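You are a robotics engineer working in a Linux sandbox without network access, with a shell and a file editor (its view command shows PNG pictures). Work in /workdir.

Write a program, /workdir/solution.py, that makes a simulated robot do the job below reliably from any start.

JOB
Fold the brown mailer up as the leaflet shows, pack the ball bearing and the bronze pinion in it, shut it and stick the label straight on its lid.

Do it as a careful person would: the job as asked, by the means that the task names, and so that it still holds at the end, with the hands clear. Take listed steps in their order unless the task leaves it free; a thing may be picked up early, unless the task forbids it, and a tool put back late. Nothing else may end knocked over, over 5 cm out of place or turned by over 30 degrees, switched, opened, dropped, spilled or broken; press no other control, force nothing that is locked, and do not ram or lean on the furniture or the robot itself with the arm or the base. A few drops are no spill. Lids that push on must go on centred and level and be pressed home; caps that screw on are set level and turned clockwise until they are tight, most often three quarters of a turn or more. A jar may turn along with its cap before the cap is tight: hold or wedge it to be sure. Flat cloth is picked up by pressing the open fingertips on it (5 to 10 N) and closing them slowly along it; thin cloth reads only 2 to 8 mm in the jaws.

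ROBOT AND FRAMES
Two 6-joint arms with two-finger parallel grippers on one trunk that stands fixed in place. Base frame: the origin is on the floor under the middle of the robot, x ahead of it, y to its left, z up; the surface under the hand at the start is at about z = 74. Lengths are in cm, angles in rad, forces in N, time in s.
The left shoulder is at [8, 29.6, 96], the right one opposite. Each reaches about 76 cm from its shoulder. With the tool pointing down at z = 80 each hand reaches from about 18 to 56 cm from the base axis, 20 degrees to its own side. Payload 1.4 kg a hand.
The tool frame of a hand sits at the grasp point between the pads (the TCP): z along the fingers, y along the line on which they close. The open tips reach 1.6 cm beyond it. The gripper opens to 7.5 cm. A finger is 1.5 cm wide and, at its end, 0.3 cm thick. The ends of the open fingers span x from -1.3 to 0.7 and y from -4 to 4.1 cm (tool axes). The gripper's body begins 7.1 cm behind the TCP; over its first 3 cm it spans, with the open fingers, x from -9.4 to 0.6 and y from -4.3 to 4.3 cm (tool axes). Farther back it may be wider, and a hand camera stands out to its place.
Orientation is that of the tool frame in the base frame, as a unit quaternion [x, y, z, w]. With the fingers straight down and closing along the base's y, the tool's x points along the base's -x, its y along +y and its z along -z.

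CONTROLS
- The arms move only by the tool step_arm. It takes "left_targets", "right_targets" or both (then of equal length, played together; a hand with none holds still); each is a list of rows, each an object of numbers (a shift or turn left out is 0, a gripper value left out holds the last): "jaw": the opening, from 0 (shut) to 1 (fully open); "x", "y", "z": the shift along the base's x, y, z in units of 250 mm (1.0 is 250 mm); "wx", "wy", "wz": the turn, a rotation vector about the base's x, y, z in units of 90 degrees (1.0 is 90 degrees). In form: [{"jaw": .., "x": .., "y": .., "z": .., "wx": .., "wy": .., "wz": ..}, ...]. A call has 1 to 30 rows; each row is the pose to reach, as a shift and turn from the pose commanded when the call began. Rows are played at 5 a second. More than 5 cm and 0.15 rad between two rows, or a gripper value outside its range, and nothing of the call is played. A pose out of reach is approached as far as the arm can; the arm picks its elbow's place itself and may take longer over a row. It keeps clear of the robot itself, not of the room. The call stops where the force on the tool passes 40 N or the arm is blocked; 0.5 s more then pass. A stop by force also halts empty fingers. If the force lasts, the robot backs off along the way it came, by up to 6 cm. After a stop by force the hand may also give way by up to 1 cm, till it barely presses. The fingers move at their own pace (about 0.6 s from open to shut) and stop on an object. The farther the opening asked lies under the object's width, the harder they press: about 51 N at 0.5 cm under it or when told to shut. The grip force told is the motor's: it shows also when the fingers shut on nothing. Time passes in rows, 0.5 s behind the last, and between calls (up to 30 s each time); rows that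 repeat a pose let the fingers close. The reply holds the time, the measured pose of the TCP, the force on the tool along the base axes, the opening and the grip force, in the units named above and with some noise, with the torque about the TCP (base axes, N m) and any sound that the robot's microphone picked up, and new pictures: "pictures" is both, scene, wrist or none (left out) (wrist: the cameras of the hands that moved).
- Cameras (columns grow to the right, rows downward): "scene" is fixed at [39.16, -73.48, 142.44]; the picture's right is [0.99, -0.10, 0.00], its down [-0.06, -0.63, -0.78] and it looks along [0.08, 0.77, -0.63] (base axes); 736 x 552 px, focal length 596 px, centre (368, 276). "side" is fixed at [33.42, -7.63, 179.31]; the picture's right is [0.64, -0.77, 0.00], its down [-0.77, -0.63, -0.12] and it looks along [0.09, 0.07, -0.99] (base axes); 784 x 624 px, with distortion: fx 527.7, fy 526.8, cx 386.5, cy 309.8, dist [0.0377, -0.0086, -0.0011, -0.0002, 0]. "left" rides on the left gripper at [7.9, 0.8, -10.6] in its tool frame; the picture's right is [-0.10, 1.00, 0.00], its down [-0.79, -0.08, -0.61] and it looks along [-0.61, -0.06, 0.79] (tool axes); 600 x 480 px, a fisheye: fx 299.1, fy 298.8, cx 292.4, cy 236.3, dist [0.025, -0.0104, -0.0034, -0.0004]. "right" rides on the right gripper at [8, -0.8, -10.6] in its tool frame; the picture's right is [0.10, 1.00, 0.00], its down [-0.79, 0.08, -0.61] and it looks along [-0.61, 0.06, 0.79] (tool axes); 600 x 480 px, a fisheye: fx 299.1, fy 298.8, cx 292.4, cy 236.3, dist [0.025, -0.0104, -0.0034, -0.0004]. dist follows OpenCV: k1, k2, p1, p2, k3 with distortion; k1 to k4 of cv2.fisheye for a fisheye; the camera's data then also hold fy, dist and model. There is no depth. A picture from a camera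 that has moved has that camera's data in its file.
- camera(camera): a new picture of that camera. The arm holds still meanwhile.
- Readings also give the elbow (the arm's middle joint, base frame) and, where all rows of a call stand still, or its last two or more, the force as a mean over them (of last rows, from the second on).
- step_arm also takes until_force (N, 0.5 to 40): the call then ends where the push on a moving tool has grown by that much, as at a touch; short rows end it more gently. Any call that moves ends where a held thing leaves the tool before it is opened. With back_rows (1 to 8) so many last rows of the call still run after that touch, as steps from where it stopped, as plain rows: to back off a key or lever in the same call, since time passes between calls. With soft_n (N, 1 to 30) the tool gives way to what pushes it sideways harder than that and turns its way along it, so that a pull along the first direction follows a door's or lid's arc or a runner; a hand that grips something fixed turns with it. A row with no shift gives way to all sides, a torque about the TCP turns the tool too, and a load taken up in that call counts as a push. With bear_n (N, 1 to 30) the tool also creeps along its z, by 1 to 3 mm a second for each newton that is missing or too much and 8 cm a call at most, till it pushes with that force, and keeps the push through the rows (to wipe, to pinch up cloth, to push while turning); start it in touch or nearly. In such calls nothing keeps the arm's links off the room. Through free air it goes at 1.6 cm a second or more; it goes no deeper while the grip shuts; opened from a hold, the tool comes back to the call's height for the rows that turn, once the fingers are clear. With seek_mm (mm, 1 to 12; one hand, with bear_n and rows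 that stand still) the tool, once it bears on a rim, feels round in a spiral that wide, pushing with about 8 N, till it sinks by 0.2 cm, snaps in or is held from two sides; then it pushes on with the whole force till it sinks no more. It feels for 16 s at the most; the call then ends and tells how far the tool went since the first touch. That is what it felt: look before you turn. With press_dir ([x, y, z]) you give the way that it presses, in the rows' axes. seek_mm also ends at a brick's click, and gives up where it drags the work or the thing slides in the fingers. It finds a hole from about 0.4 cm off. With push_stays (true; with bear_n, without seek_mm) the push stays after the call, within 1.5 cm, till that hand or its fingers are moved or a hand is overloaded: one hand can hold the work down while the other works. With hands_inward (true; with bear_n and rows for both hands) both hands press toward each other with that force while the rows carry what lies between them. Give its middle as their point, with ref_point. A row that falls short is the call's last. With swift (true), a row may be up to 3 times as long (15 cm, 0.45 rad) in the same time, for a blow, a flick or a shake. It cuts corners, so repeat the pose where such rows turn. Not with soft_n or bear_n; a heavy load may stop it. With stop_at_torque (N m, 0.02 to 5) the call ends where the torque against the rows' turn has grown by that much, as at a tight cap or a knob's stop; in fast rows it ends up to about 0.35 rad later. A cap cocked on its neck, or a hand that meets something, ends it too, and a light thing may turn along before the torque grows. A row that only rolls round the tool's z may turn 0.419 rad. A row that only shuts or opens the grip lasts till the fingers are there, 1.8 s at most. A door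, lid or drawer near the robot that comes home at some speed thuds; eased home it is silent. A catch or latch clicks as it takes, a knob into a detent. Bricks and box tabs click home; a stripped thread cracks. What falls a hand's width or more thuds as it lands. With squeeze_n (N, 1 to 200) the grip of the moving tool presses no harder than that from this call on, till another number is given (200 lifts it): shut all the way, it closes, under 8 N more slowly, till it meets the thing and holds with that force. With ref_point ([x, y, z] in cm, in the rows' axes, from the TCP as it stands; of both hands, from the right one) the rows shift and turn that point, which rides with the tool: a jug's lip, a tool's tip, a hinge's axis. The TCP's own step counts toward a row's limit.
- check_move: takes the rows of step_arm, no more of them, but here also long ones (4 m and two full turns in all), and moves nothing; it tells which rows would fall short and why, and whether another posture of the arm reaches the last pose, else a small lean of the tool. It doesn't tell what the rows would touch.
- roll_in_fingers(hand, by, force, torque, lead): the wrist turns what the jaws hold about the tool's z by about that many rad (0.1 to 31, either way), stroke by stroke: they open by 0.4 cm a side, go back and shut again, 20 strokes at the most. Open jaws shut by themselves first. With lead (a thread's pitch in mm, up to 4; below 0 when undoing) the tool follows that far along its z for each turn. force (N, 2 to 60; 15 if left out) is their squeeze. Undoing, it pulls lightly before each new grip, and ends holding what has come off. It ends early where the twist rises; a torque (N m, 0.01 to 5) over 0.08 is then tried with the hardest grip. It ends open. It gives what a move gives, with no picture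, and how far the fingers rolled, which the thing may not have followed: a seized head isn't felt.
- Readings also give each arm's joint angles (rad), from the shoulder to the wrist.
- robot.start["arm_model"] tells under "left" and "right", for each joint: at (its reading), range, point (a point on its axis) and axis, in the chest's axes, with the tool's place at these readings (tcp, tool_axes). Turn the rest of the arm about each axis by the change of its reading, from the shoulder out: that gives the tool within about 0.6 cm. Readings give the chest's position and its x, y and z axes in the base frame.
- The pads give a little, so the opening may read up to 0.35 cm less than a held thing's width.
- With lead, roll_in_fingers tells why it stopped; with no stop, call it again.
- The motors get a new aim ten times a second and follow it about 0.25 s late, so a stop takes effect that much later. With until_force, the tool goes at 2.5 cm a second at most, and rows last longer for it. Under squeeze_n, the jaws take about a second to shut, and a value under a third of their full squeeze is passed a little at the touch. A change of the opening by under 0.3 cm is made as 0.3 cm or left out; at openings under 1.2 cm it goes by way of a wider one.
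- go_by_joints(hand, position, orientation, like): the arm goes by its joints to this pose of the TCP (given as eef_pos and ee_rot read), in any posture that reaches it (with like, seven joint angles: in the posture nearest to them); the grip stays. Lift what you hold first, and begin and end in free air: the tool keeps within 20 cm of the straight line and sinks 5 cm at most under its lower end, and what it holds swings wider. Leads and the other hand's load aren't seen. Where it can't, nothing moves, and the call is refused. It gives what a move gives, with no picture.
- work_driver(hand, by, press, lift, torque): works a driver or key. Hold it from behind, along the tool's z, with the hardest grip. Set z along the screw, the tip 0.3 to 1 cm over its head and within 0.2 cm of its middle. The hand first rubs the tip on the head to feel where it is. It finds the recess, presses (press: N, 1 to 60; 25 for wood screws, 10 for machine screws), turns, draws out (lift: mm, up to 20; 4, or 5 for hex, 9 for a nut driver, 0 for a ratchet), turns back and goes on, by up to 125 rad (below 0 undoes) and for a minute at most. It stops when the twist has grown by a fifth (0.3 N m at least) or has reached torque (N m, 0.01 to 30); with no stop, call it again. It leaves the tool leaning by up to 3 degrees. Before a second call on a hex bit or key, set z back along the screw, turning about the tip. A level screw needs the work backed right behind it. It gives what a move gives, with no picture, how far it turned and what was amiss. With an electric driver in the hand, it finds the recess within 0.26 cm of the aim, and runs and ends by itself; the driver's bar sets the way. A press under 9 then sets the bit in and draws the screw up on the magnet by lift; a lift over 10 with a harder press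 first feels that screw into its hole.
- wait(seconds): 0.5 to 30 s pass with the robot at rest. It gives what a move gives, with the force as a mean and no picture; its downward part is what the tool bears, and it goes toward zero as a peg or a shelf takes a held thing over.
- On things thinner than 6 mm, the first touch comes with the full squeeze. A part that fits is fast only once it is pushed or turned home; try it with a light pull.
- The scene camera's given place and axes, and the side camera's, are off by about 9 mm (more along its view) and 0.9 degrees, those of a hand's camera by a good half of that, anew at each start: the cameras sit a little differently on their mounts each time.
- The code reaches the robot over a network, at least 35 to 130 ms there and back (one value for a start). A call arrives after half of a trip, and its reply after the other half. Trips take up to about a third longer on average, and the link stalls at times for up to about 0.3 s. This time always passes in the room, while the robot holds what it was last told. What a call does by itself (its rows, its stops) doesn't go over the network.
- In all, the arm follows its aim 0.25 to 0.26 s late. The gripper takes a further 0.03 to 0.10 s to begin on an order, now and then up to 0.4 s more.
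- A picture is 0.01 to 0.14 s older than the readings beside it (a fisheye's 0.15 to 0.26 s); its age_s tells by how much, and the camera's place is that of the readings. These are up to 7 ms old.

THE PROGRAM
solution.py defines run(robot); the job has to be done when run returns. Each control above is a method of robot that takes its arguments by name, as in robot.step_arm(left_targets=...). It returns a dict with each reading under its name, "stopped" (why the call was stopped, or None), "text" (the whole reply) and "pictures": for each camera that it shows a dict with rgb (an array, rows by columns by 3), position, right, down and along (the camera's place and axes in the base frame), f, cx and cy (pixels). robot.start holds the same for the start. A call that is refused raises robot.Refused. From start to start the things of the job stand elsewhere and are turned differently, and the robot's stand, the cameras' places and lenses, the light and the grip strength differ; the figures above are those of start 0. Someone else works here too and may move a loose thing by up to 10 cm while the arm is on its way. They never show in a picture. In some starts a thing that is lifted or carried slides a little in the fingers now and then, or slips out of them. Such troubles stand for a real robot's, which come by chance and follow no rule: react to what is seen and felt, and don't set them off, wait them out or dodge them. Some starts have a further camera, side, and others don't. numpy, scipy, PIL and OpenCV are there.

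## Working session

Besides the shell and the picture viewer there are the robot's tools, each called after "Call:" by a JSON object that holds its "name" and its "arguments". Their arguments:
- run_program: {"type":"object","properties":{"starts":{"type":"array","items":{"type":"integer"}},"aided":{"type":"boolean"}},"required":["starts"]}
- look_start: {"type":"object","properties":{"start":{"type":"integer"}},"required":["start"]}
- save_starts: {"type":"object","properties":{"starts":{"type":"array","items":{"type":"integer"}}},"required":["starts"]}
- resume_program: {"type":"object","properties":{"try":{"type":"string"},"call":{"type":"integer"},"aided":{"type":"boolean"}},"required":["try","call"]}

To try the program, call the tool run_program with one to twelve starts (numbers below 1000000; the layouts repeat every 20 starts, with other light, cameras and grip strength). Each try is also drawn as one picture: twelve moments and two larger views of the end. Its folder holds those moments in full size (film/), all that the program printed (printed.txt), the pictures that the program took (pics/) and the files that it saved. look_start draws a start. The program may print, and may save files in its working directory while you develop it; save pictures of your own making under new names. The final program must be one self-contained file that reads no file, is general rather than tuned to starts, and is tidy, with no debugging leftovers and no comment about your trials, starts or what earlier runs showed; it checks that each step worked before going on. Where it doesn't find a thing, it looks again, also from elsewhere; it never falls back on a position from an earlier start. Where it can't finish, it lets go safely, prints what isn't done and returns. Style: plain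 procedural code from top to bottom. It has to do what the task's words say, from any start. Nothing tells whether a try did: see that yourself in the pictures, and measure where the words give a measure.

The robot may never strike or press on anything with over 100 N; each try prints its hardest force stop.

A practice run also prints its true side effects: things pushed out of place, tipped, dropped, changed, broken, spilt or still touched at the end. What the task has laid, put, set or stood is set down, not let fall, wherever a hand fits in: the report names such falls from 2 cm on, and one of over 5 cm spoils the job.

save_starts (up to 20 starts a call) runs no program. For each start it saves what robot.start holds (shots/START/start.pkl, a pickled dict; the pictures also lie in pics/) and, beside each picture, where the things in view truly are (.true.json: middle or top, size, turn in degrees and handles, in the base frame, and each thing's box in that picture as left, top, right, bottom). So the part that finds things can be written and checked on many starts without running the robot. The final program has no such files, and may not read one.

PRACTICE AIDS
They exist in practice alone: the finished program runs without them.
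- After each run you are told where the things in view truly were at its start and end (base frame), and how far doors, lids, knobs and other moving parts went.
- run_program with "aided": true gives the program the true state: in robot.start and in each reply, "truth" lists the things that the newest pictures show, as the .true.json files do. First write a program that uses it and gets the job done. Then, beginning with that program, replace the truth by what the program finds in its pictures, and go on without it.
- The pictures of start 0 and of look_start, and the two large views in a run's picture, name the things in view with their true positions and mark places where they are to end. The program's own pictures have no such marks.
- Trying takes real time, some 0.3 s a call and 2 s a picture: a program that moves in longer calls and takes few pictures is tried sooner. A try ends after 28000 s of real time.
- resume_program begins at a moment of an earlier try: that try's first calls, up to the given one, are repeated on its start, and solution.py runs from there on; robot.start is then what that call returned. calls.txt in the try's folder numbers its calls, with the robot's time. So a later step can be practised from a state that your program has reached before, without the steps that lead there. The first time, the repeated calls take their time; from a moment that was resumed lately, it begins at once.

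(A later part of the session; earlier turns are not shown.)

Call:
{"name": "run_program", "arguments": {"starts": [1021,36,8172,9193,10214,11235,12257,13279], "aided": true}}

```text
start 1021: the program ran to its end; ended at 643 s after 427 calls; force stops 0; side effects: none; picture: runs/082_start1021/film.png
truly, at the start (base frame, cm): brown mailer middle [42.1, 0.8, 74.1], turned -86.0 degrees; ball bearing middle [44.6, 33.2, 76.0], turned -86.0 degrees; brown mailer inside top [42.5, 0.8, 74.3], turned -86.0 degrees; bronze pinion middle [54.6, 33.9, 76.0], turned -86.0 degrees; label middle [44.1, -33.3, 81.5], turned -90.0 degrees; brown mailer right front ear middle [34.1, -11.4, 74.1], turned to -0.0 degrees (shut 90.0, open 0.0); brown mailer front wall middle [33.2, 0.2, 74.1], turned to 0.0 degrees (shut 90.0, open 0.0); brown mailer right outer wall middle [42.9, -11.6, 74.1], turned to -0.0 degrees (shut 90.0, open 0.0); brown mailer right wall top middle [43.1, -15.0, 74.1], turned to 0.0 degrees (shut 90.0, open 0.0); brown mailer right inner wall middle [43.4, -18.3, 74.1], turned to 0.0 degrees (shut 90.0, open 0.0); brown mailer left front ear middle [32.5, 11.8, 74.1], turned to -0.0 degrees (shut 90.0, open 0.0); brown mailer right back ear middle [51.7, -10.2, 74.1], turned to 0.0 degrees (shut 90.0, open 0.0); brown mailer left outer wall middle [41.3, 13.1, 74.1], turned to -0.0 degrees (shut 90.0, open 0.0); brown mailer back wall middle [51.0, 1.4, 74.1], turned to -0.0 degrees (shut 90.0, open 0.0); brown mailer left wall top middle [41.1, 16.5, 74.1], turned to 0.0 degrees (shut 90.0, open 0.0); label feeder middle [48.6, -33.3, 77.7], turned -90.0 degrees
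truly, at the end (base frame, cm): label middle [41.0, 0.9, 80.2], turned -91.0 degrees; brown mailer right wall top middle [41.2, -5.9, 80.3], turned to 90.4 degrees (shut 90.0, open 0.0); brown mailer right outer wall middle [41.2, -6.3, 77.2], turned to 89.6 degrees (shut 90.0, open 0.0); brown mailer right lid wing middle [41.3, -5.0, 77.8], turned to 92.4 degrees (shut 90.0, open 0.0); brown mailer right inner wall middle [41.2, -5.5, 77.2], turned to 89.0 degrees (shut 90.0, open 0.0); brown mailer left wall top middle [41.4, 12.1, 80.3], turned to 87.6 degrees (shut 90.0, open 0.0); brown mailer lid middle [41.4, 3.1, 80.0], turned to 91.1 degrees (shut 90.0, open 0.0); brown mailer front wall middle [35.4, 3.2, 77.2], turned to 89.2 degrees (shut 90.0, open 0.0); brown mailer tuck flap middle [35.7, 3.2, 77.1], turned to 88.5 degrees (shut 90.0, open 0.0); parts board middle [49.6, 33.5, 74.6], turned -85.0 degrees; brown mailer left outer wall middle [41.5, 12.4, 77.2], turned to 89.6 degrees (shut 90.0, open 0.0); brown mailer left inner wall middle [41.4, 11.7, 77.3], turned to 91.7 degrees (shut 90.0, open 0.0); brown mailer left lid wing middle [41.5, 11.2, 77.8], turned to 91.8 degrees (shut 90.0, open 0.0); label feeder middle [48.6, -33.3, 77.7], turned -90.0 degrees; brown mailer back wall middle [47.2, 3.0, 77.2], turned to 91.2 degrees (shut 90.0, open 0.0)
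truly, parts that move: brown mailer right front ear turns from 90 (shut) to 0 (open) degrees: -0 at the start, -54.7 to 162.6 on the way, 89.5 at the end; brown mailer front wall turns from 90 (shut) to 0 (open) degrees: 0 at the start, 0 to 154.9 on the way, 89.2 at the end; brown mailer right outer wall turns from 90 (shut) to 0 (open) degrees: -0 at the start, -0.1 to 90.4 on the way, 89.6 at the end; brown mailer right wall top turns from 90 (shut) to 0 (open) degrees: 0 at the start, -0.3 to 99.3 on the way, 90.4 at the end; brown mailer right inner wall turns from 90 (shut) to 0 (open) degrees: 0 at the start, 0 to 105.8 on the way, 89 at the end; brown mailer left front ear turns from 90 (shut) to 0 (open) degrees: -0 at the start, -54.7 to 162.5 on the way, 89.5 at the end; brown mailer right back ear turns from 90 (shut) to 0 (open) degrees: 0 at the start, -27.9 to 166.9 on the way, 89.5 at the end; brown mailer left outer wall turns from 90 (shut) to 0 (open) degrees: -0 at the start, -0 to 90.4 on the way, 89.6 at the end

start 36: the program ran to its end; ended at 651 s after 446 calls; force stops 0; side effects: none; picture: runs/082_start36/film.png
truly, at the start (base frame, cm): brown mailer middle [42.6, 3.3, 74.1], turned -94.0 degrees; ball bearing middle [45.0, 33.8, 76.0], turned -92.0 degrees; brown mailer inside top [43.0, 3.3, 74.3], turned -94.0 degrees; bronze pinion middle [55.0, 33.5, 76.0], turned -92.0 degrees; label middle [47.9, -30.0, 81.5], turned -58.0 degrees; brown mailer left inner wall middle [43.9, 22.4, 74.1], turned to 0.0 degrees (shut 90.0, open 0.0); brown mailer left front ear middle [34.6, 15.5, 74.1], turned to -0.0 degrees (shut 90.0, open 0.0); brown mailer left wall top middle [43.7, 19.0, 74.1], turned to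 0.0 degrees (shut 90.0, open 0.0); brown mailer left outer wall middle [43.4, 15.7, 74.1], turned to -0.0 degrees (shut 90.0, open 0.0); parts board middle [50.0, 33.7, 74.6], turned -92.0 degrees; brown mailer right front ear middle [33.0, -7.7, 74.1], turned to -0.0 degrees (shut 90.0, open 0.0); brown mailer left back ear middle [52.2, 14.3, 74.1], turned to 0.0 degrees (shut 90.0, open 0.0); brown mailer front wall middle [33.7, 3.9, 74.1], turned to 0.0 degrees (shut 90.0, open 0.0); brown mailer right outer wall middle [41.8, -9.1, 74.1], turned to -0.0 degrees (shut 90.0, open 0.0); brown mailer right wall top middle [41.5, -12.5, 74.1], turned to 0.0 degrees (shut 90.0, open 0.0); brown mailer right inner wall middle [41.3, -15.8, 74.1], turned to 0.0 degrees (shut 90.0, open 0.0)
truly, at the end (base frame, cm): brown mailer middle [43.1, 0.9, 74.1], turned -77.0 degrees; brown mailer inside top [43.5, 1.0, 74.3], turned -77.0 degrees; label middle [43.2, -1.4, 80.2], turned -77.0 degrees; brown mailer right wall top middle [45.2, -7.9, 80.3], turned to 89.6 degrees (shut 90.0, open 0.0); brown mailer right front ear middle [42.0, -8.6, 77.1], turned to 89.5 degrees (shut 90.0, open 0.0); label feeder middle [51.8, -27.7, 77.7], turned -58.0 degrees; brown mailer right outer wall middle [45.3, -8.2, 77.2], turned to 89.5 degrees (shut 90.0, open 0.0); brown mailer right lid wing middle [45.0, -6.9, 77.8], turned to 92.6 degrees (shut 90.0, open 0.0); brown mailer right inner wall middle [45.1, -7.5, 77.3], turned to 89.7 degrees (shut 90.0, open 0.0); brown mailer lid middle [43.2, 0.9, 80.0], turned to 91.1 degrees (shut 90.0, open 0.0); brown mailer front wall middle [37.3, -0.4, 77.2], turned to 89.2 degrees (shut 90.0, open 0.0); brown mailer tuck flap middle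 [37.6, -0.4, 77.1], turned to 88.5 degrees (shut 90.0, open 0.0); parts board middle [50.0, 33.6, 74.6], turned -91.0 degrees; brown mailer left wall top middle [41.1, 9.7, 80.2], turned to 92.2 degrees (shut 90.0, open 0.0); brown mailer back wall middle [48.8, 2.3, 77.2], turned to 91.2 degrees (shut 90.0, open 0.0); brown mailer left outer wall middle [41.0, 10.0, 77.2], turned to 89.6 degrees (shut 90.0, open 0.0)
truly, parts that move: brown mailer left inner wall turns from 90 (shut) to 0 (open) degrees: 0 at the start, 0 to 109.7 on the way, 87.2 at the end; brown mailer left front ear turns from 90 (shut) to 0 (open) degrees: -0 at the start, -78.5 to 162.2 on the way, 89.5 at the end; brown mailer left wall top turns from 90 (shut) to 0 (open) degrees: 0 at the start, 0 to 93.7 on the way, 92.2 at the end; brown mailer left outer wall turns from 90 (shut) to 0 (open) degrees: -0 at the start, -0 to 90.4 on the way, 89.6 at the end; brown mailer right front ear turns from 90 (shut) to 0 (open) degrees: -0 at the start, -78.5 to 161.4 on the way, 89.5 at the end; brown mailer left back ear turns from 90 (shut) to 0 (open) degrees: 0 at the start, -28.2 to 170.6 on the way, 89.5 at the end; brown mailer front wall turns from 90 (shut) to 0 (open) degrees: 0 at the start, 0 to 161.4 on the way, 89.2 at the end; brown mailer right outer wall turns from 90 (shut) to 0 (open) degrees: -0 at the start, -0.1 to 90.4 on the way, 89.5 at the end

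start 8172: the program ran to its end; ended at 615 s after 405 calls; force stops 0; side effects: none; picture: runs/082_start8172/film.png
truly, at the start (base frame, cm): brown mailer middle [44.1, 4.8, 74.1], turned -115.0 degrees; ball bearing middle [46.0, 33.1, 76.0], turned -92.0 degrees; brown mailer inside top [44.5, 4.7, 74.3], turned -115.0 degrees; bronze pinion middle [56.0, 32.7, 76.0], turned -92.0 degrees; label middle [46.0, -28.9, 81.5], turned -110.0 degrees; brown mailer right inner wall middle [36.0, -12.5, 74.1], turned to 0.0 degrees (shut 90.0, open 0.0); brown mailer right wall top middle [37.4, -9.5, 74.1], turned to 0.0 degrees (shut 90.0, open 0.0); brown mailer right outer wall middle [38.8, -6.4, 74.1], turned to -0.0 degrees (shut 90.0, open 0.0); brown mailer left front ear middle [41.1, 19.1, 74.1], turned to -0.0 degrees (shut 90.0, open 0.0); brown mailer right front ear middle [31.2, -1.9, 74.1], turned to -0.0 degrees (shut 90.0, open 0.0); brown mailer right back ear middle [47.2, -9.4, 74.1], turned to 0.0 degrees (shut 90.0, open 0.0); brown mailer front wall middle [36.0, 8.6, 74.1], turned to 0.0 degrees (shut 90.0, open 0.0); brown mailer left outer wall middle [49.4, 16.1, 74.1], turned to -0.0 degrees (shut 90.0, open 0.0); brown mailer left wall top middle [50.8, 19.1, 74.1], turned to 0.0 degrees (shut 90.0, open 0.0); brown mailer left inner wall middle [52.2, 22.1, 74.1], turned to 0.0 degrees (shut 90.0, open 0.0); parts board middle [51.0, 32.9, 74.6], turned -92.0 degrees
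truly, at the end (base frame, cm): brown mailer middle [42.3, 3.4, 74.1], turned -91.0 degrees; ball bearing middle [44.3, 6.2, 75.1], turned -99.0 degrees; brown mailer inside top [42.7, 3.4, 74.3], turned -91.0 degrees; bronze pinion middle [40.4, 1.9, 75.1], turned -97.0 degrees; label middle [41.8, 1.2, 80.2], turned -91.0 degrees; brown mailer right wall top middle [42.1, -5.6, 80.3], turned to 90.3 degrees (shut 90.0, open 0.0); brown mailer right front ear middle [38.8, -5.5, 77.1], turned to 89.5 degrees (shut 90.0, open 0.0); brown mailer right outer wall middle [42.1, -5.9, 77.2], turned to 89.6 degrees (shut 90.0, open 0.0); brown mailer right lid wing middle [42.1, -4.7, 77.8], turned to 92.0 degrees (shut 90.0, open 0.0); brown mailer right inner wall middle [42.1, -5.2, 77.2], turned to 89.0 degrees (shut 90.0, open 0.0); brown mailer right back ear middle [45.3, -5.7, 77.0], turned to 89.5 degrees (shut 90.0, open 0.0); brown mailer left wall top middle [42.4, 12.4, 80.3], turned to 82.7 degrees (shut 90.0, open 0.0); brown mailer lid middle [42.3, 3.4, 80.0], turned to 91.1 degrees (shut 90.0, open 0.0); brown mailer front wall middle [36.3, 3.5, 77.2], turned to 89.2 degrees (shut 90.0, open 0.0); brown mailer tuck flap middle [36.6, 3.5, 77.1], turned to 88.5 degrees (shut 90.0, open 0.0); label feeder middle [50.3, -30.4, 77.7], turned -110.0 degrees
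truly, parts that move: brown mailer right inner wall turns from 90 (shut) to 0 (open) degrees: 0 at the start, 0 to 106.7 on the way, 89 at the end; brown mailer right wall top turns from 90 (shut) to 0 (open) degrees: 0 at the start, -0.2 to 98.9 on the way, 90.3 at the end; brown mailer right outer wall turns from 90 (shut) to 0 (open) degrees: -0 at the start, -0.2 to 90.3 on the way, 89.6 at the end; brown mailer left front ear turns from 90 (shut) to 0 (open) degrees: -0 at the start, -77 to 163.8 on the way, 89.5 at the end; brown mailer right front ear turns from 90 (shut) to 0 (open) degrees: -0 at the start, -77 to 161.9 on the way, 89.5 at the end; brown mailer right back ear turns from 90 (shut) to 0 (open) degrees: 0 at the start, -25 to 164.3 on the way, 89.5 at the end; brown mailer front wall turns from 90 (shut) to 0 (open) degrees: 0 at the start, 0 to 160.9 on the way, 89.2 at the end; brown mailer left outer wall turns from 90 (shut) to 0 (open) degrees: -0 at the start, -0 to 90.3 on the way, 89.6 at the end

start 9193: the program ran to its end; ended at 672 s after 446 calls; force stops 0; side effects: none; picture: runs/082_start9193/film.png
truly, at the start (base frame, cm): brown mailer middle [42.6, 0.7, 74.1], turned -76.0 degrees; ball bearing middle [45.3, 34.1, 76.0], turned -91.0 degrees; brown mailer inside top [43.0, 0.8, 74.3], turned -76.0 degrees; bronze pinion middle [55.3, 34.0, 76.0], turned -91.0 degrees; label middle [43.4, -33.5, 81.5], turned -83.0 degrees; brown mailer front wall middle [34.0, -1.5, 74.1], turned to 0.0 degrees (shut 90.0, open 0.0); brown mailer right front ear middle [36.9, -12.7, 74.1], turned to -0.0 degrees (shut 90.0, open 0.0); brown mailer left front ear middle [31.2, 9.8, 74.1], turned to -0.0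 degrees (shut 90.0, open 0.0); brown mailer right outer wall middle [45.7, -11.3, 74.1], turned to -0.0 degrees (shut 90.0, open 0.0); brown mailer right wall top middle [46.5, -14.6, 74.1], turned to 0.0 degrees (shut 90.0, open 0.0); brown mailer right inner wall middle [47.3, -17.8, 74.1], turned to 0.0 degrees (shut 90.0, open 0.0); brown mailer left outer wall middle [39.6, 12.7, 74.1], turned to -0.0 degrees (shut 90.0, open 0.0); brown mailer left wall top middle [38.7, 16.0, 74.1], turned to 0.0 degrees (shut 90.0, open 0.0); brown mailer back wall middle [51.3, 2.9, 74.1], turned to -0.0 degrees (shut 90.0, open 0.0); brown mailer right back ear middle [54.0, -8.4, 74.1], turned to 0.0 degrees (shut 90.0, open 0.0); brown mailer left inner wall middle [37.9, 19.2, 74.1], turned to 0.0 degrees (shut 90.0, open 0.0)
truly, at the end (base frame, cm): brown mailer middle [42.7, 0.2, 74.1], turned -78.0 degrees; brown mailer inside top [43.1, 0.3, 74.3], turned -78.0 degrees; label middle [42.8, -2.1, 80.2], turned -77.0 degrees; brown mailer right wall top middle [44.6, -8.6, 80.3], turned to 88.8 degrees (shut 90.0, open 0.0); brown mailer right front ear middle [41.4, -9.3, 77.1], turned to 89.5 degrees (shut 90.0, open 0.0); brown mailer right outer wall middle [44.7, -8.9, 77.2], turned to 89.5 degrees (shut 90.0, open 0.0); brown mailer right lid wing middle [44.4, -7.7, 77.8], turned to 92.7 degrees (shut 90.0, open 0.0); brown mailer right inner wall middle [44.5, -8.2, 77.3], turned to 90.5 degrees (shut 90.0, open 0.0); label feeder middle [47.9, -32.9, 77.7], turned -83.0 degrees; brown mailer lid middle [42.7, 0.2, 80.0], turned to 91.1 degrees (shut 90.0, open 0.0); brown mailer front wall middle [36.9, -1.1, 77.2], turned to 89.2 degrees (shut 90.0,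 open 0.0); brown mailer tuck flap middle [37.2, -1.0, 77.1], turned to 88.5 degrees (shut 90.0, open 0.0); parts board middle [50.3, 34.0, 74.6], turned -90.0 degrees; brown mailer left wall top middle [40.7, 9.0, 80.2], turned to 92.6 degrees (shut 90.0, open 0.0); brown mailer left outer wall middle [40.6, 9.3, 77.2], turned to 89.6 degrees (shut 90.0, open 0.0); brown mailer back wall middle [48.4, 1.5, 77.2], turned to 91.2 degrees (shut 90.0, open 0.0)
truly, parts that move: brown mailer front wall turns from 90 (shut) to 0 (open) degrees: 0 at the start, 0 to 161.2 on the way, 89.2 at the end; brown mailer right front ear turns from 90 (shut) to 0 (open) degrees: -0 at the start, -78 to 162.1 on the way, 89.5 at the end; brown mailer left front ear turns from 90 (shut) to 0 (open) degrees: -0 at the start, -78 to 162.9 on the way, 89.5 at the end; brown mailer right outer wall turns from 90 (shut) to 0 (open) degrees: -0 at the start, -0.3 to 90.4 on the way, 89.5 at the end; brown mailer right wall top turns from 90 (shut) to 0 (open) degrees: 0 at the start, -0.3 to 98.8 on the way, 88.8 at the end; brown mailer right inner wall turns from 90 (shut) to 0 (open) degrees: 0 at the start, 0 to 109.1 on the way, 90.5 at the end; brown mailer left outer wall turns from 90 (shut) to 0 (open) degrees: -0 at the start, -0 to 90.4 on the way, 89.6 at the end; brown mailer left wall top turns from 90 (shut) to 0 (open) degrees: 0 at the start, 0 to 97.1 on the way, 92.6 at the end

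start 10214: the program ran to its end; ended at 656 s after 448 calls; force stops 1, the hardest at 40 N; side effects: none; picture: runs/082_start10214/film.png
truly, at the start (base frame, cm): brown mailer middle [43.2, 3.0, 74.1], turned -76.0 degrees; ball bearing middle [45.0, 35.2, 76.0], turned -87.0 degrees; brown mailer inside top [43.6, 3.1, 74.3], turned -76.0 degrees; bronze pinion middle [55.0, 35.7, 76.0], turned -87.0 degrees; label middle [50.5, -33.2, 81.5], turned -68.0 degrees; brown mailer right front ear middle [37.4, -10.4, 74.1], turned to -0.0 degrees (shut 90.0, open 0.0); brown mailer front wall middle [34.6, 0.9, 74.1], turned to 0.0 degrees (shut 90.0, open 0.0); brown mailer right outer wall middle [46.2, -9.1, 74.1], turned to -0.0 degrees (shut 90.0, open 0.0); brown mailer right wall top middle [47.0, -12.4, 74.1], turned to 0.0 degrees (shut 90.0, open 0.0); brown mailer right inner wall middle [47.7, -15.6, 74.1], turned to 0.0 degrees (shut 90.0, open 0.0); brown mailer left front ear middle [31.9, 12.2, 74.1], turned to -0.0 degrees (shut 90.0, open 0.0); brown mailer right back ear middle [54.5, -6.2, 74.1], turned to 0.0 degrees (shut 90.0, open 0.0); brown mailer back wall middle [51.9, 5.1, 74.1], turned to -0.0 degrees (shut 90.0, open 0.0); brown mailer left outer wall middle [40.3, 15.0, 74.1], turned to -0.0 degrees (shut 90.0, open 0.0); brown mailer left wall top middle [39.5, 18.3, 74.1], turned to 0.0 degrees (shut 90.0, open 0.0); label feeder middle [54.7, -31.5, 77.7], turned -68.0 degrees
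truly, at the end (base frame, cm): brown mailer middle [42.8, 0.2, 74.1], turned -79.0 degrees; brown mailer inside top [43.1, 0.3, 74.3], turned -79.0 degrees; label middle [42.6, -1.9, 80.2], turned -78.0 degrees; brown mailer right wall top middle [44.5, -8.6, 80.3], turned to 89.5 degrees (shut 90.0, open 0.0); brown mailer right front ear middle [41.3, -9.3, 77.1], turned to 89.5 degrees (shut 90.0, open 0.0); brown mailer right outer wall middle [44.6, -9.0, 77.2], turned to 89.5 degrees (shut 90.0, open 0.0); brown mailer right lid wing middle [44.4, -7.7, 77.8], turned to 92.7 degrees (shut 90.0, open 0.0); brown mailer right inner wall middle [44.5, -8.3, 77.3], turned to 89.9 degrees (shut 90.0, open 0.0); label feeder middle [54.7, -31.5, 77.7], turned -68.0 degrees; brown mailer lid middle [42.8, 0.2, 80.0], turned to 91.1 degrees (shut 90.0, open 0.0); brown mailer front wall middle [36.9, -1.0, 77.2], turned to 89.2 degrees (shut 90.0, open 0.0); brown mailer tuck flap middle [37.2, -0.9, 77.1], turned to 88.5 degrees (shut 90.0, open 0.0); parts board middle [50.0, 35.5, 74.6], turned -87.0 degrees; brown mailer left wall top middle [41.0, 9.0, 80.2], turned to 93.0 degrees (shut 90.0, open 0.0); brown mailer left outer wall middle [40.9, 9.4, 77.2], turned to 89.6 degrees (shut 90.0, open 0.0); brown mailer back wall middle [48.5, 1.4, 77.2], turned to 91.2 degrees (shut 90.0, open 0.0)
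truly, parts that move: brown mailer right front ear turns from 90 (shut) to 0 (open) degrees: -0 at the start, -77.7 to 161.9 on the way, 89.5 at the end; brown mailer front wall turns from 90 (shut) to 0 (open) degrees: 0 at the start, 0 to 161.1 on the way, 89.2 at the end; brown mailer right outer wall turns from 90 (shut) to 0 (open) degrees: -0 at the start, -0.5 to 90.4 on the way, 89.5 at the end; brown mailer right wall top turns from 90 (shut) to 0 (open) degrees: 0 at the start, -0.2 to 98.5 on the way, 89.5 at the end; brown mailer right inner wall turns from 90 (shut) to 0 (open) degrees: 0 at the start, 0 to 106.3 on the way, 89.9 at the end; brown mailer left front ear turns from 90 (shut) to 0 (open) degrees: -0 at the start, -77.7 to 163 on the way, 89.5 at the end; brown mailer right back ear turns from 90 (shut) to 0 (open) degrees: 0 at the start, -27.9 to 165.2 on the way, 89.5 at the end; brown mailer back wall turns from 90 (shut) to 0 (open) degrees: -0 at the start, -0 to 149.4 on the way, 91.2 at the end

start 11235: the program ran to its end; ended at 635 s after 407 calls; force stops 0; side effects: none; picture: runs/082_start11235/film.png
truly, at the start (base frame, cm): brown mailer middle [43.9, -0.9, 74.1], turned -73.0 degrees; ball bearing middle [44.1, 34.2, 76.0], turned -85.0 degrees; brown mailer inside top [44.3, -0.8, 74.3], turned -73.0 degrees; bronze pinion middle [54.1, 35.1, 76.0], turned -85.0 degrees; label middle [48.5, -31.9, 81.5], turned -89.0 degrees; brown mailer left inner wall middle [38.3, 17.4, 74.1], turned to 0.0 degrees (shut 90.0, open 0.0); brown mailer left wall top middle [39.3, 14.2, 74.1], turned to 0.0 degrees (shut 90.0, open 0.0); brown mailer right front ear middle [38.9, -14.6, 74.1], turned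 to -0.0 degrees (shut 90.0, open 0.0); brown mailer front wall middle [35.4, -3.5, 74.1], turned to 0.0 degrees (shut 90.0, open 0.0); brown mailer left outer wall middle [40.3, 11.0, 74.1], turned to -0.0 degrees (shut 90.0, open 0.0); brown mailer left front ear middle [32.1, 7.6, 74.1], turned to -0.0 degrees (shut 90.0, open 0.0); brown mailer left back ear middle [49.0, 12.8, 74.1], turned to 0.0 degrees (shut 90.0, open 0.0); brown mailer right outer wall middle [47.5, -12.8, 74.1], turned to -0.0 degrees (shut 90.0, open 0.0); brown mailer right wall top middle [48.5, -16.0, 74.1], turned to 0.0 degrees (shut 90.0, open 0.0); brown mailer right inner wall middle [49.5, -19.2, 74.1], turned to 0.0 degrees (shut 90.0, open 0.0); parts board middle [49.1, 34.6, 74.6], turned -85.0 degrees
truly, at the end (base frame, cm): brown mailer middle [39.9, 3.7, 74.1], turned -90.0 degrees; ball bearing middle [41.1, 6.7, 75.1], turned -93.0 degrees; brown mailer inside top [40.3, 3.7, 74.3], turned -90.0 degrees; bronze pinion middle [37.7, 2.3, 75.1], turned -92.0 degrees; label middle [39.7, 1.7, 80.2], turned -90.0 degrees; brown mailer right wall top middle [40.0, -5.3, 80.3], turned to 90.2 degrees (shut 90.0, open 0.0); brown mailer right outer wall middle [40.0, -5.6, 77.2], turned to 89.6 degrees (shut 90.0, open 0.0); brown mailer right lid wing middle [40.0, -4.4, 77.8], turned to 91.6 degrees (shut 90.0, open 0.0); brown mailer right inner wall middle [40.0, -4.9, 77.2], turned to 89.2 degrees (shut 90.0, open 0.0); brown mailer right back ear middle [43.2, -5.3, 77.0], turned to 89.5 degrees (shut 90.0, open 0.0); brown mailer left wall top middle [39.8, 12.8, 80.2], turned to 93.6 degrees (shut 90.0, open 0.0); brown mailer lid middle [39.9, 3.7, 80.0], turned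 to 91.1 degrees (shut 90.0, open 0.0); brown mailer front wall middle [34.0, 3.7, 77.2], turned to 89.2 degrees (shut 90.0, open 0.0); brown mailer tuck flap middle [34.3, 3.7, 77.1], turned to 88.5 degrees (shut 90.0, open 0.0); brown mailer left front ear middle [36.5, 12.7, 77.1], turned to 89.5 degrees (shut 90.0, open 0.0); brown mailer left outer wall middle [39.8, 13.1, 77.2], turned to 89.6 degrees (shut 90.0, open 0.0)
truly, parts that move: brown mailer left inner wall turns from 90 (shut) to 0 (open) degrees: 0 at the start, 0 to 109.7 on the way, 85.7 at the end; brown mailer left wall top turns from 90 (shut) to 0 (open) degrees: 0 at the start, 0 to 94.9 on the way, 93.6 at the end; brown mailer right front ear turns from 90 (shut) to 0 (open) degrees: -0 at the start, -76.4 to 162.6 on the way, 89.5 at the end; brown mailer front wall turns from 90 (shut) to 0 (open) degrees: 0 at the start, 0 to 160.8 on the way, 89.2 at the end; brown mailer left outer wall turns from 90 (shut) to 0 (open) degrees: -0 at the start, -0 to 90.4 on the way, 89.6 at the end; brown mailer left front ear turns from 90 (shut) to 0 (open) degrees: -0 at the start, -76.4 to 162.9 on the way, 89.5 at the end; brown mailer left back ear turns from 90 (shut) to 0 (open) degrees: 0 at the start, -35.2 to 172 on the way, 89.5 at the end; brown mailer right outer wall turns from 90 (shut) to 0 (open) degrees: -0 at the start, -0.2 to 90.4 on the way, 89.6 at the end

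start 12257: the program ran to its end; ended at 476 s after 292 calls; force stops 0; side effects: none; picture: runs/082_start12257/film.png
truly, at the start (base frame, cm): brown mailer middle [43.4, 2.4, 74.1], turned -102.0 degrees; ball bearing middle [45.8, 34.9, 76.0], turned -87.0 degrees; brown mailer inside top [43.8, 2.3, 74.3], turned -102.0 degrees; bronze pinion middle [55.8, 35.4, 76.0], turned -87.0 degrees; label middle [48.4, -31.7, 81.5], turned -84.0 degrees; brown mailer left front ear middle [37.2, 15.6, 74.1], turned to -0.0 degrees (shut 90.0, open 0.0); brown mailer right front ear middle [32.3, -7.1, 74.1], turned to -0.0 degrees (shut 90.0, open 0.0); brown mailer front wall middle [34.7, 4.2, 74.1], turned to 0.0 degrees (shut 90.0, open 0.0); brown mailer left outer wall middle [46.0, 14.5, 74.1], turned to -0.0 degrees (shut 90.0, open 0.0); brown mailer left wall top middle [46.7, 17.8, 74.1], turned to 0.0 degrees (shut 90.0, open 0.0); brown mailer right wall top middle [40.1, -13.1, 74.1], turned to 0.0 degrees (shut 90.0, open 0.0); brown mailer right inner wall middle [39.4, -16.3, 74.1], turned to 0.0 degrees (shut 90.0, open 0.0); brown mailer right outer wall middle [40.8, -9.8, 74.1], turned to -0.0 degrees (shut 90.0, open 0.0); brown mailer left inner wall middle [47.4, 21.1, 74.1], turned to 0.0 degrees (shut 90.0, open 0.0); brown mailer left back ear middle [54.4, 11.9, 74.1], turned to 0.0 degrees (shut 90.0, open 0.0); brown mailer right back ear middle [49.6, -10.8, 74.1], turned to 0.0 degrees (shut 90.0, open 0.0)
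truly, at the end (base frame, cm): brown mailer middle [41.7, 6.3, 74.1], turned -108.0 degrees; ball bearing middle [45.8, 35.1, 76.0], turned -88.0 degrees; brown mailer inside top [42.1, 6.2, 74.3], turned -108.0 degrees; bronze pinion middle [55.8, 35.5, 76.0], turned -88.0 degrees; label middle [48.4, -31.7, 81.5], turned -84.0 degrees; brown mailer right lid wing middle [47.0, -6.4, 85.7], turned to 5.2 degrees (shut 90.0, open 0.0); brown mailer left front ear middle [41.2, 15.9, 77.2], turned to 90.8 degrees (shut 90.0, open 0.0); label feeder middle [52.9, -31.2, 77.7], turned -84.0 degrees; brown mailer right inner wall middle [35.8, -11.9, 74.3], turned to 0.5 degrees (shut 90.0, open 0.0); brown mailer left inner wall middle [47.7, 24.5, 74.2], turned to -0.0 degrees (shut 90.0, open 0.0); brown mailer left wall top middle [46.6, 21.3, 74.2], turned to -0.1 degrees (shut 90.0, open 0.0); parts board middle [50.8, 35.3, 74.6], turned -88.0 degrees; brown mailer left outer wall middle [45.6, 18.1, 74.2], turned to 0.5 degrees (shut 90.0, open 0.0); brown mailer left lid wing middle [53.7, 13.4, 85.6], turned to 0.0 degrees (shut 90.0, open 0.0); brown mailer right wall top middle [36.8, -8.7, 74.2], turned to 0.7 degrees (shut 90.0, open 0.0); brown mailer left back ear middle [48.6, 13.8, 77.7], turned to 82.9 degrees (shut 90.0, open 0.0)
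truly, parts that move: brown mailer left front ear turns from 90 (shut) to 0 (open) degrees: -0 at the start, -78.8 to 169.4 on the way, 90.8 at the end; brown mailer right front ear turns from 90 (shut) to 0 (open) degrees: -0 at the start, -78.8 to 168.9 on the way, 90.8 at the end; brown mailer front wall turns from 90 (shut) to 0 (open) degrees: 0 at the start, 0 to 161.4 on the way, 86.5 at the end; brown mailer left outer wall turns from 90 (shut) to 0 (open) degrees: -0 at the start, -1.9 to 2.2 on the way, 0.5 at the end; brown mailer left wall top turns from 90 (shut) to 0 (open) degrees: 0 at the start, -0.2 to 0.1 on the way, -0.1 at the end; brown mailer right wall top turns from 90 (shut) to 0 (open) degrees: 0 at the start, -0.2 to 0.7 on the way, 0.7 at the end; brown mailer right inner wall turns from 90 (shut) to 0 (open) degrees: 0 at the start, 0 to 0.5 on the way, 0.5 at the end; brown mailer right outer wall turns from 90 (shut) to 0 (open) degrees: -0 at the start, -0.3 to 2.3 on the way, 0.2 at the end
Could not raise the left wall: the left outer wall did not stay folded.
Could not raise the left wall: the left outer wall did not stay folded.
Could not raise the left wall: the ears are not in the jaws.
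Could not raise the left wall: the ears are not in the jaws.
Not done: raise the left wall, fold the left wall, raise the right wall, fold the right wall, pack the ball bearing, pack the bronze pinion, crease the wings, fold the wings, fold the tuck flap, shut the lid, peel the label, stick the label on

start 13279: the program ran to its end; ended at 634 s after 446 calls; force stops 0; side effects: none; picture: runs/082_start13279/film.png
truly, at the start (base frame, cm): brown mailer middle [42.7, 4.2, 74.1], turned -98.0 degrees; ball bearing middle [44.7, 35.4, 76.0], turned -88.0 degrees; brown mailer inside top [43.1, 4.1, 74.3], turned -98.0 degrees; bronze pinion middle [54.7, 35.8, 76.0], turned -88.0 degrees; label middle [48.0, -33.5, 81.5], turned -74.0 degrees; brown mailer right front ear middle [32.4, -6.1, 74.1], turned to -0.0 degrees (shut 90.0, open 0.0); brown mailer right outer wall middle [41.0, -8.1, 74.1], turned to -0.0 degrees (shut 90.0, open 0.0); brown mailer right wall top middle [40.5, -11.4, 74.1], turned to 0.0 degrees (shut 90.0, open 0.0); brown mailer front wall middle [33.9, 5.5, 74.1], turned to 0.0 degrees (shut 90.0, open 0.0); brown mailer right inner wall middle [40.0, -14.7, 74.1], turned to 0.0 degrees (shut 90.0, open 0.0); brown mailer right back ear middle [49.8, -8.6, 74.1], turned to 0.0 degrees (shut 90.0, open 0.0); parts board middle [49.7, 35.6, 74.6], turned -88.0 degrees; brown mailer left front ear middle [35.6, 16.9, 74.1], turned to -0.0 degrees (shut 90.0, open 0.0); brown mailer back wall middle [51.6, 2.9, 74.1], turned to -0.0 degrees (shut 90.0, open 0.0); brown mailer left inner wall middle [45.4, 23.1, 74.1], turned to 0.0 degrees (shut 90.0, open 0.0); brown mailer left outer wall middle [44.5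, 16.5, 74.1], turned to -0.0 degrees (shut 90.0, open 0.0)
truly, at the end (base frame, cm): brown mailer middle [43.1, 1.0, 74.1], turned -76.0 degrees; brown mailer inside top [43.4, 1.1, 74.3], turned -76.0 degrees; label middle [43.1, -1.2, 80.2], turned -77.0 degrees; brown mailer right wall top middle [45.2, -7.7, 80.3], turned to 89.7 degrees (shut 90.0, open 0.0); brown mailer right front ear middle [42.0, -8.5, 77.1], turned to 89.5 degrees (shut 90.0, open 0.0); brown mailer right outer wall middle [45.3, -8.0, 77.2], turned to 89.5 degrees (shut 90.0, open 0.0); brown mailer right lid wing middle [45.0, -6.8, 77.8], turned to 91.9 degrees (shut 90.0, open 0.0); brown mailer right inner wall middle [45.1, -7.4, 77.3], turned to 89.6 degrees (shut 90.0, open 0.0); label feeder middle [52.3, -32.3, 77.7], turned -74.0 degrees; brown mailer lid middle [43.1, 1.0, 80.0], turned to 91.1 degrees (shut 90.0, open 0.0); brown mailer front wall middle [37.3, -0.4, 77.2], turned to 89.2 degrees (shut 90.0, open 0.0); brown mailer tuck flap middle [37.6, -0.3, 77.1], turned to 88.5 degrees (shut 90.0, open 0.0); parts board middle [49.7, 35.6, 74.6], turned -88.0 degrees; brown mailer left wall top middle [40.9, 9.8, 80.2], turned to 93.4 degrees (shut 90.0, open 0.0); brown mailer left outer wall middle [40.8, 10.1, 77.2], turned to 89.6 degrees (shut 90.0, open 0.0); brown mailer back wall middle [48.7, 2.4, 77.2], turned to 91.2 degrees (shut 90.0, open 0.0)
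truly, parts that move: brown mailer right front ear turns from 90 (shut) to 0 (open) degrees: -0 at the start, -78.2 to 162 on the way, 89.5 at the end; brown mailer right outer wall turns from 90 (shut) to 0 (open) degrees: -0 at the start, -0.2 to 90.4 on the way, 89.5 at the end; brown mailer right wall top turns from 90 (shut) to 0 (open) degrees: 0 at the start, -0.2 to 99.3 on the way, 89.7 at the end; brown mailer front wall turns from 90 (shut) to 0 (open) degrees: 0 at the start, 0 to 161.3 on the way, 89.2 at the end; brown mailer right inner wall turns from 90 (shut) to 0 (open) degrees: 0 at the start, 0 to 108.2 on the way, 89.6 at the end; brown mailer right back ear turns from 90 (shut) to 0 (open) degrees: 0 at the start, -27.2 to 165.5 on the way, 89.5 at the end; brown mailer left front ear turns from 90 (shut) to 0 (open) degrees: -0 at the start, -78.2 to 162.9 on the way, 89.5 at the end; brown mailer back wall turns from 90 (shut) to 0 (open) degrees: -0 at the start, -0 to 149 on the way, 91.2 at the end
```

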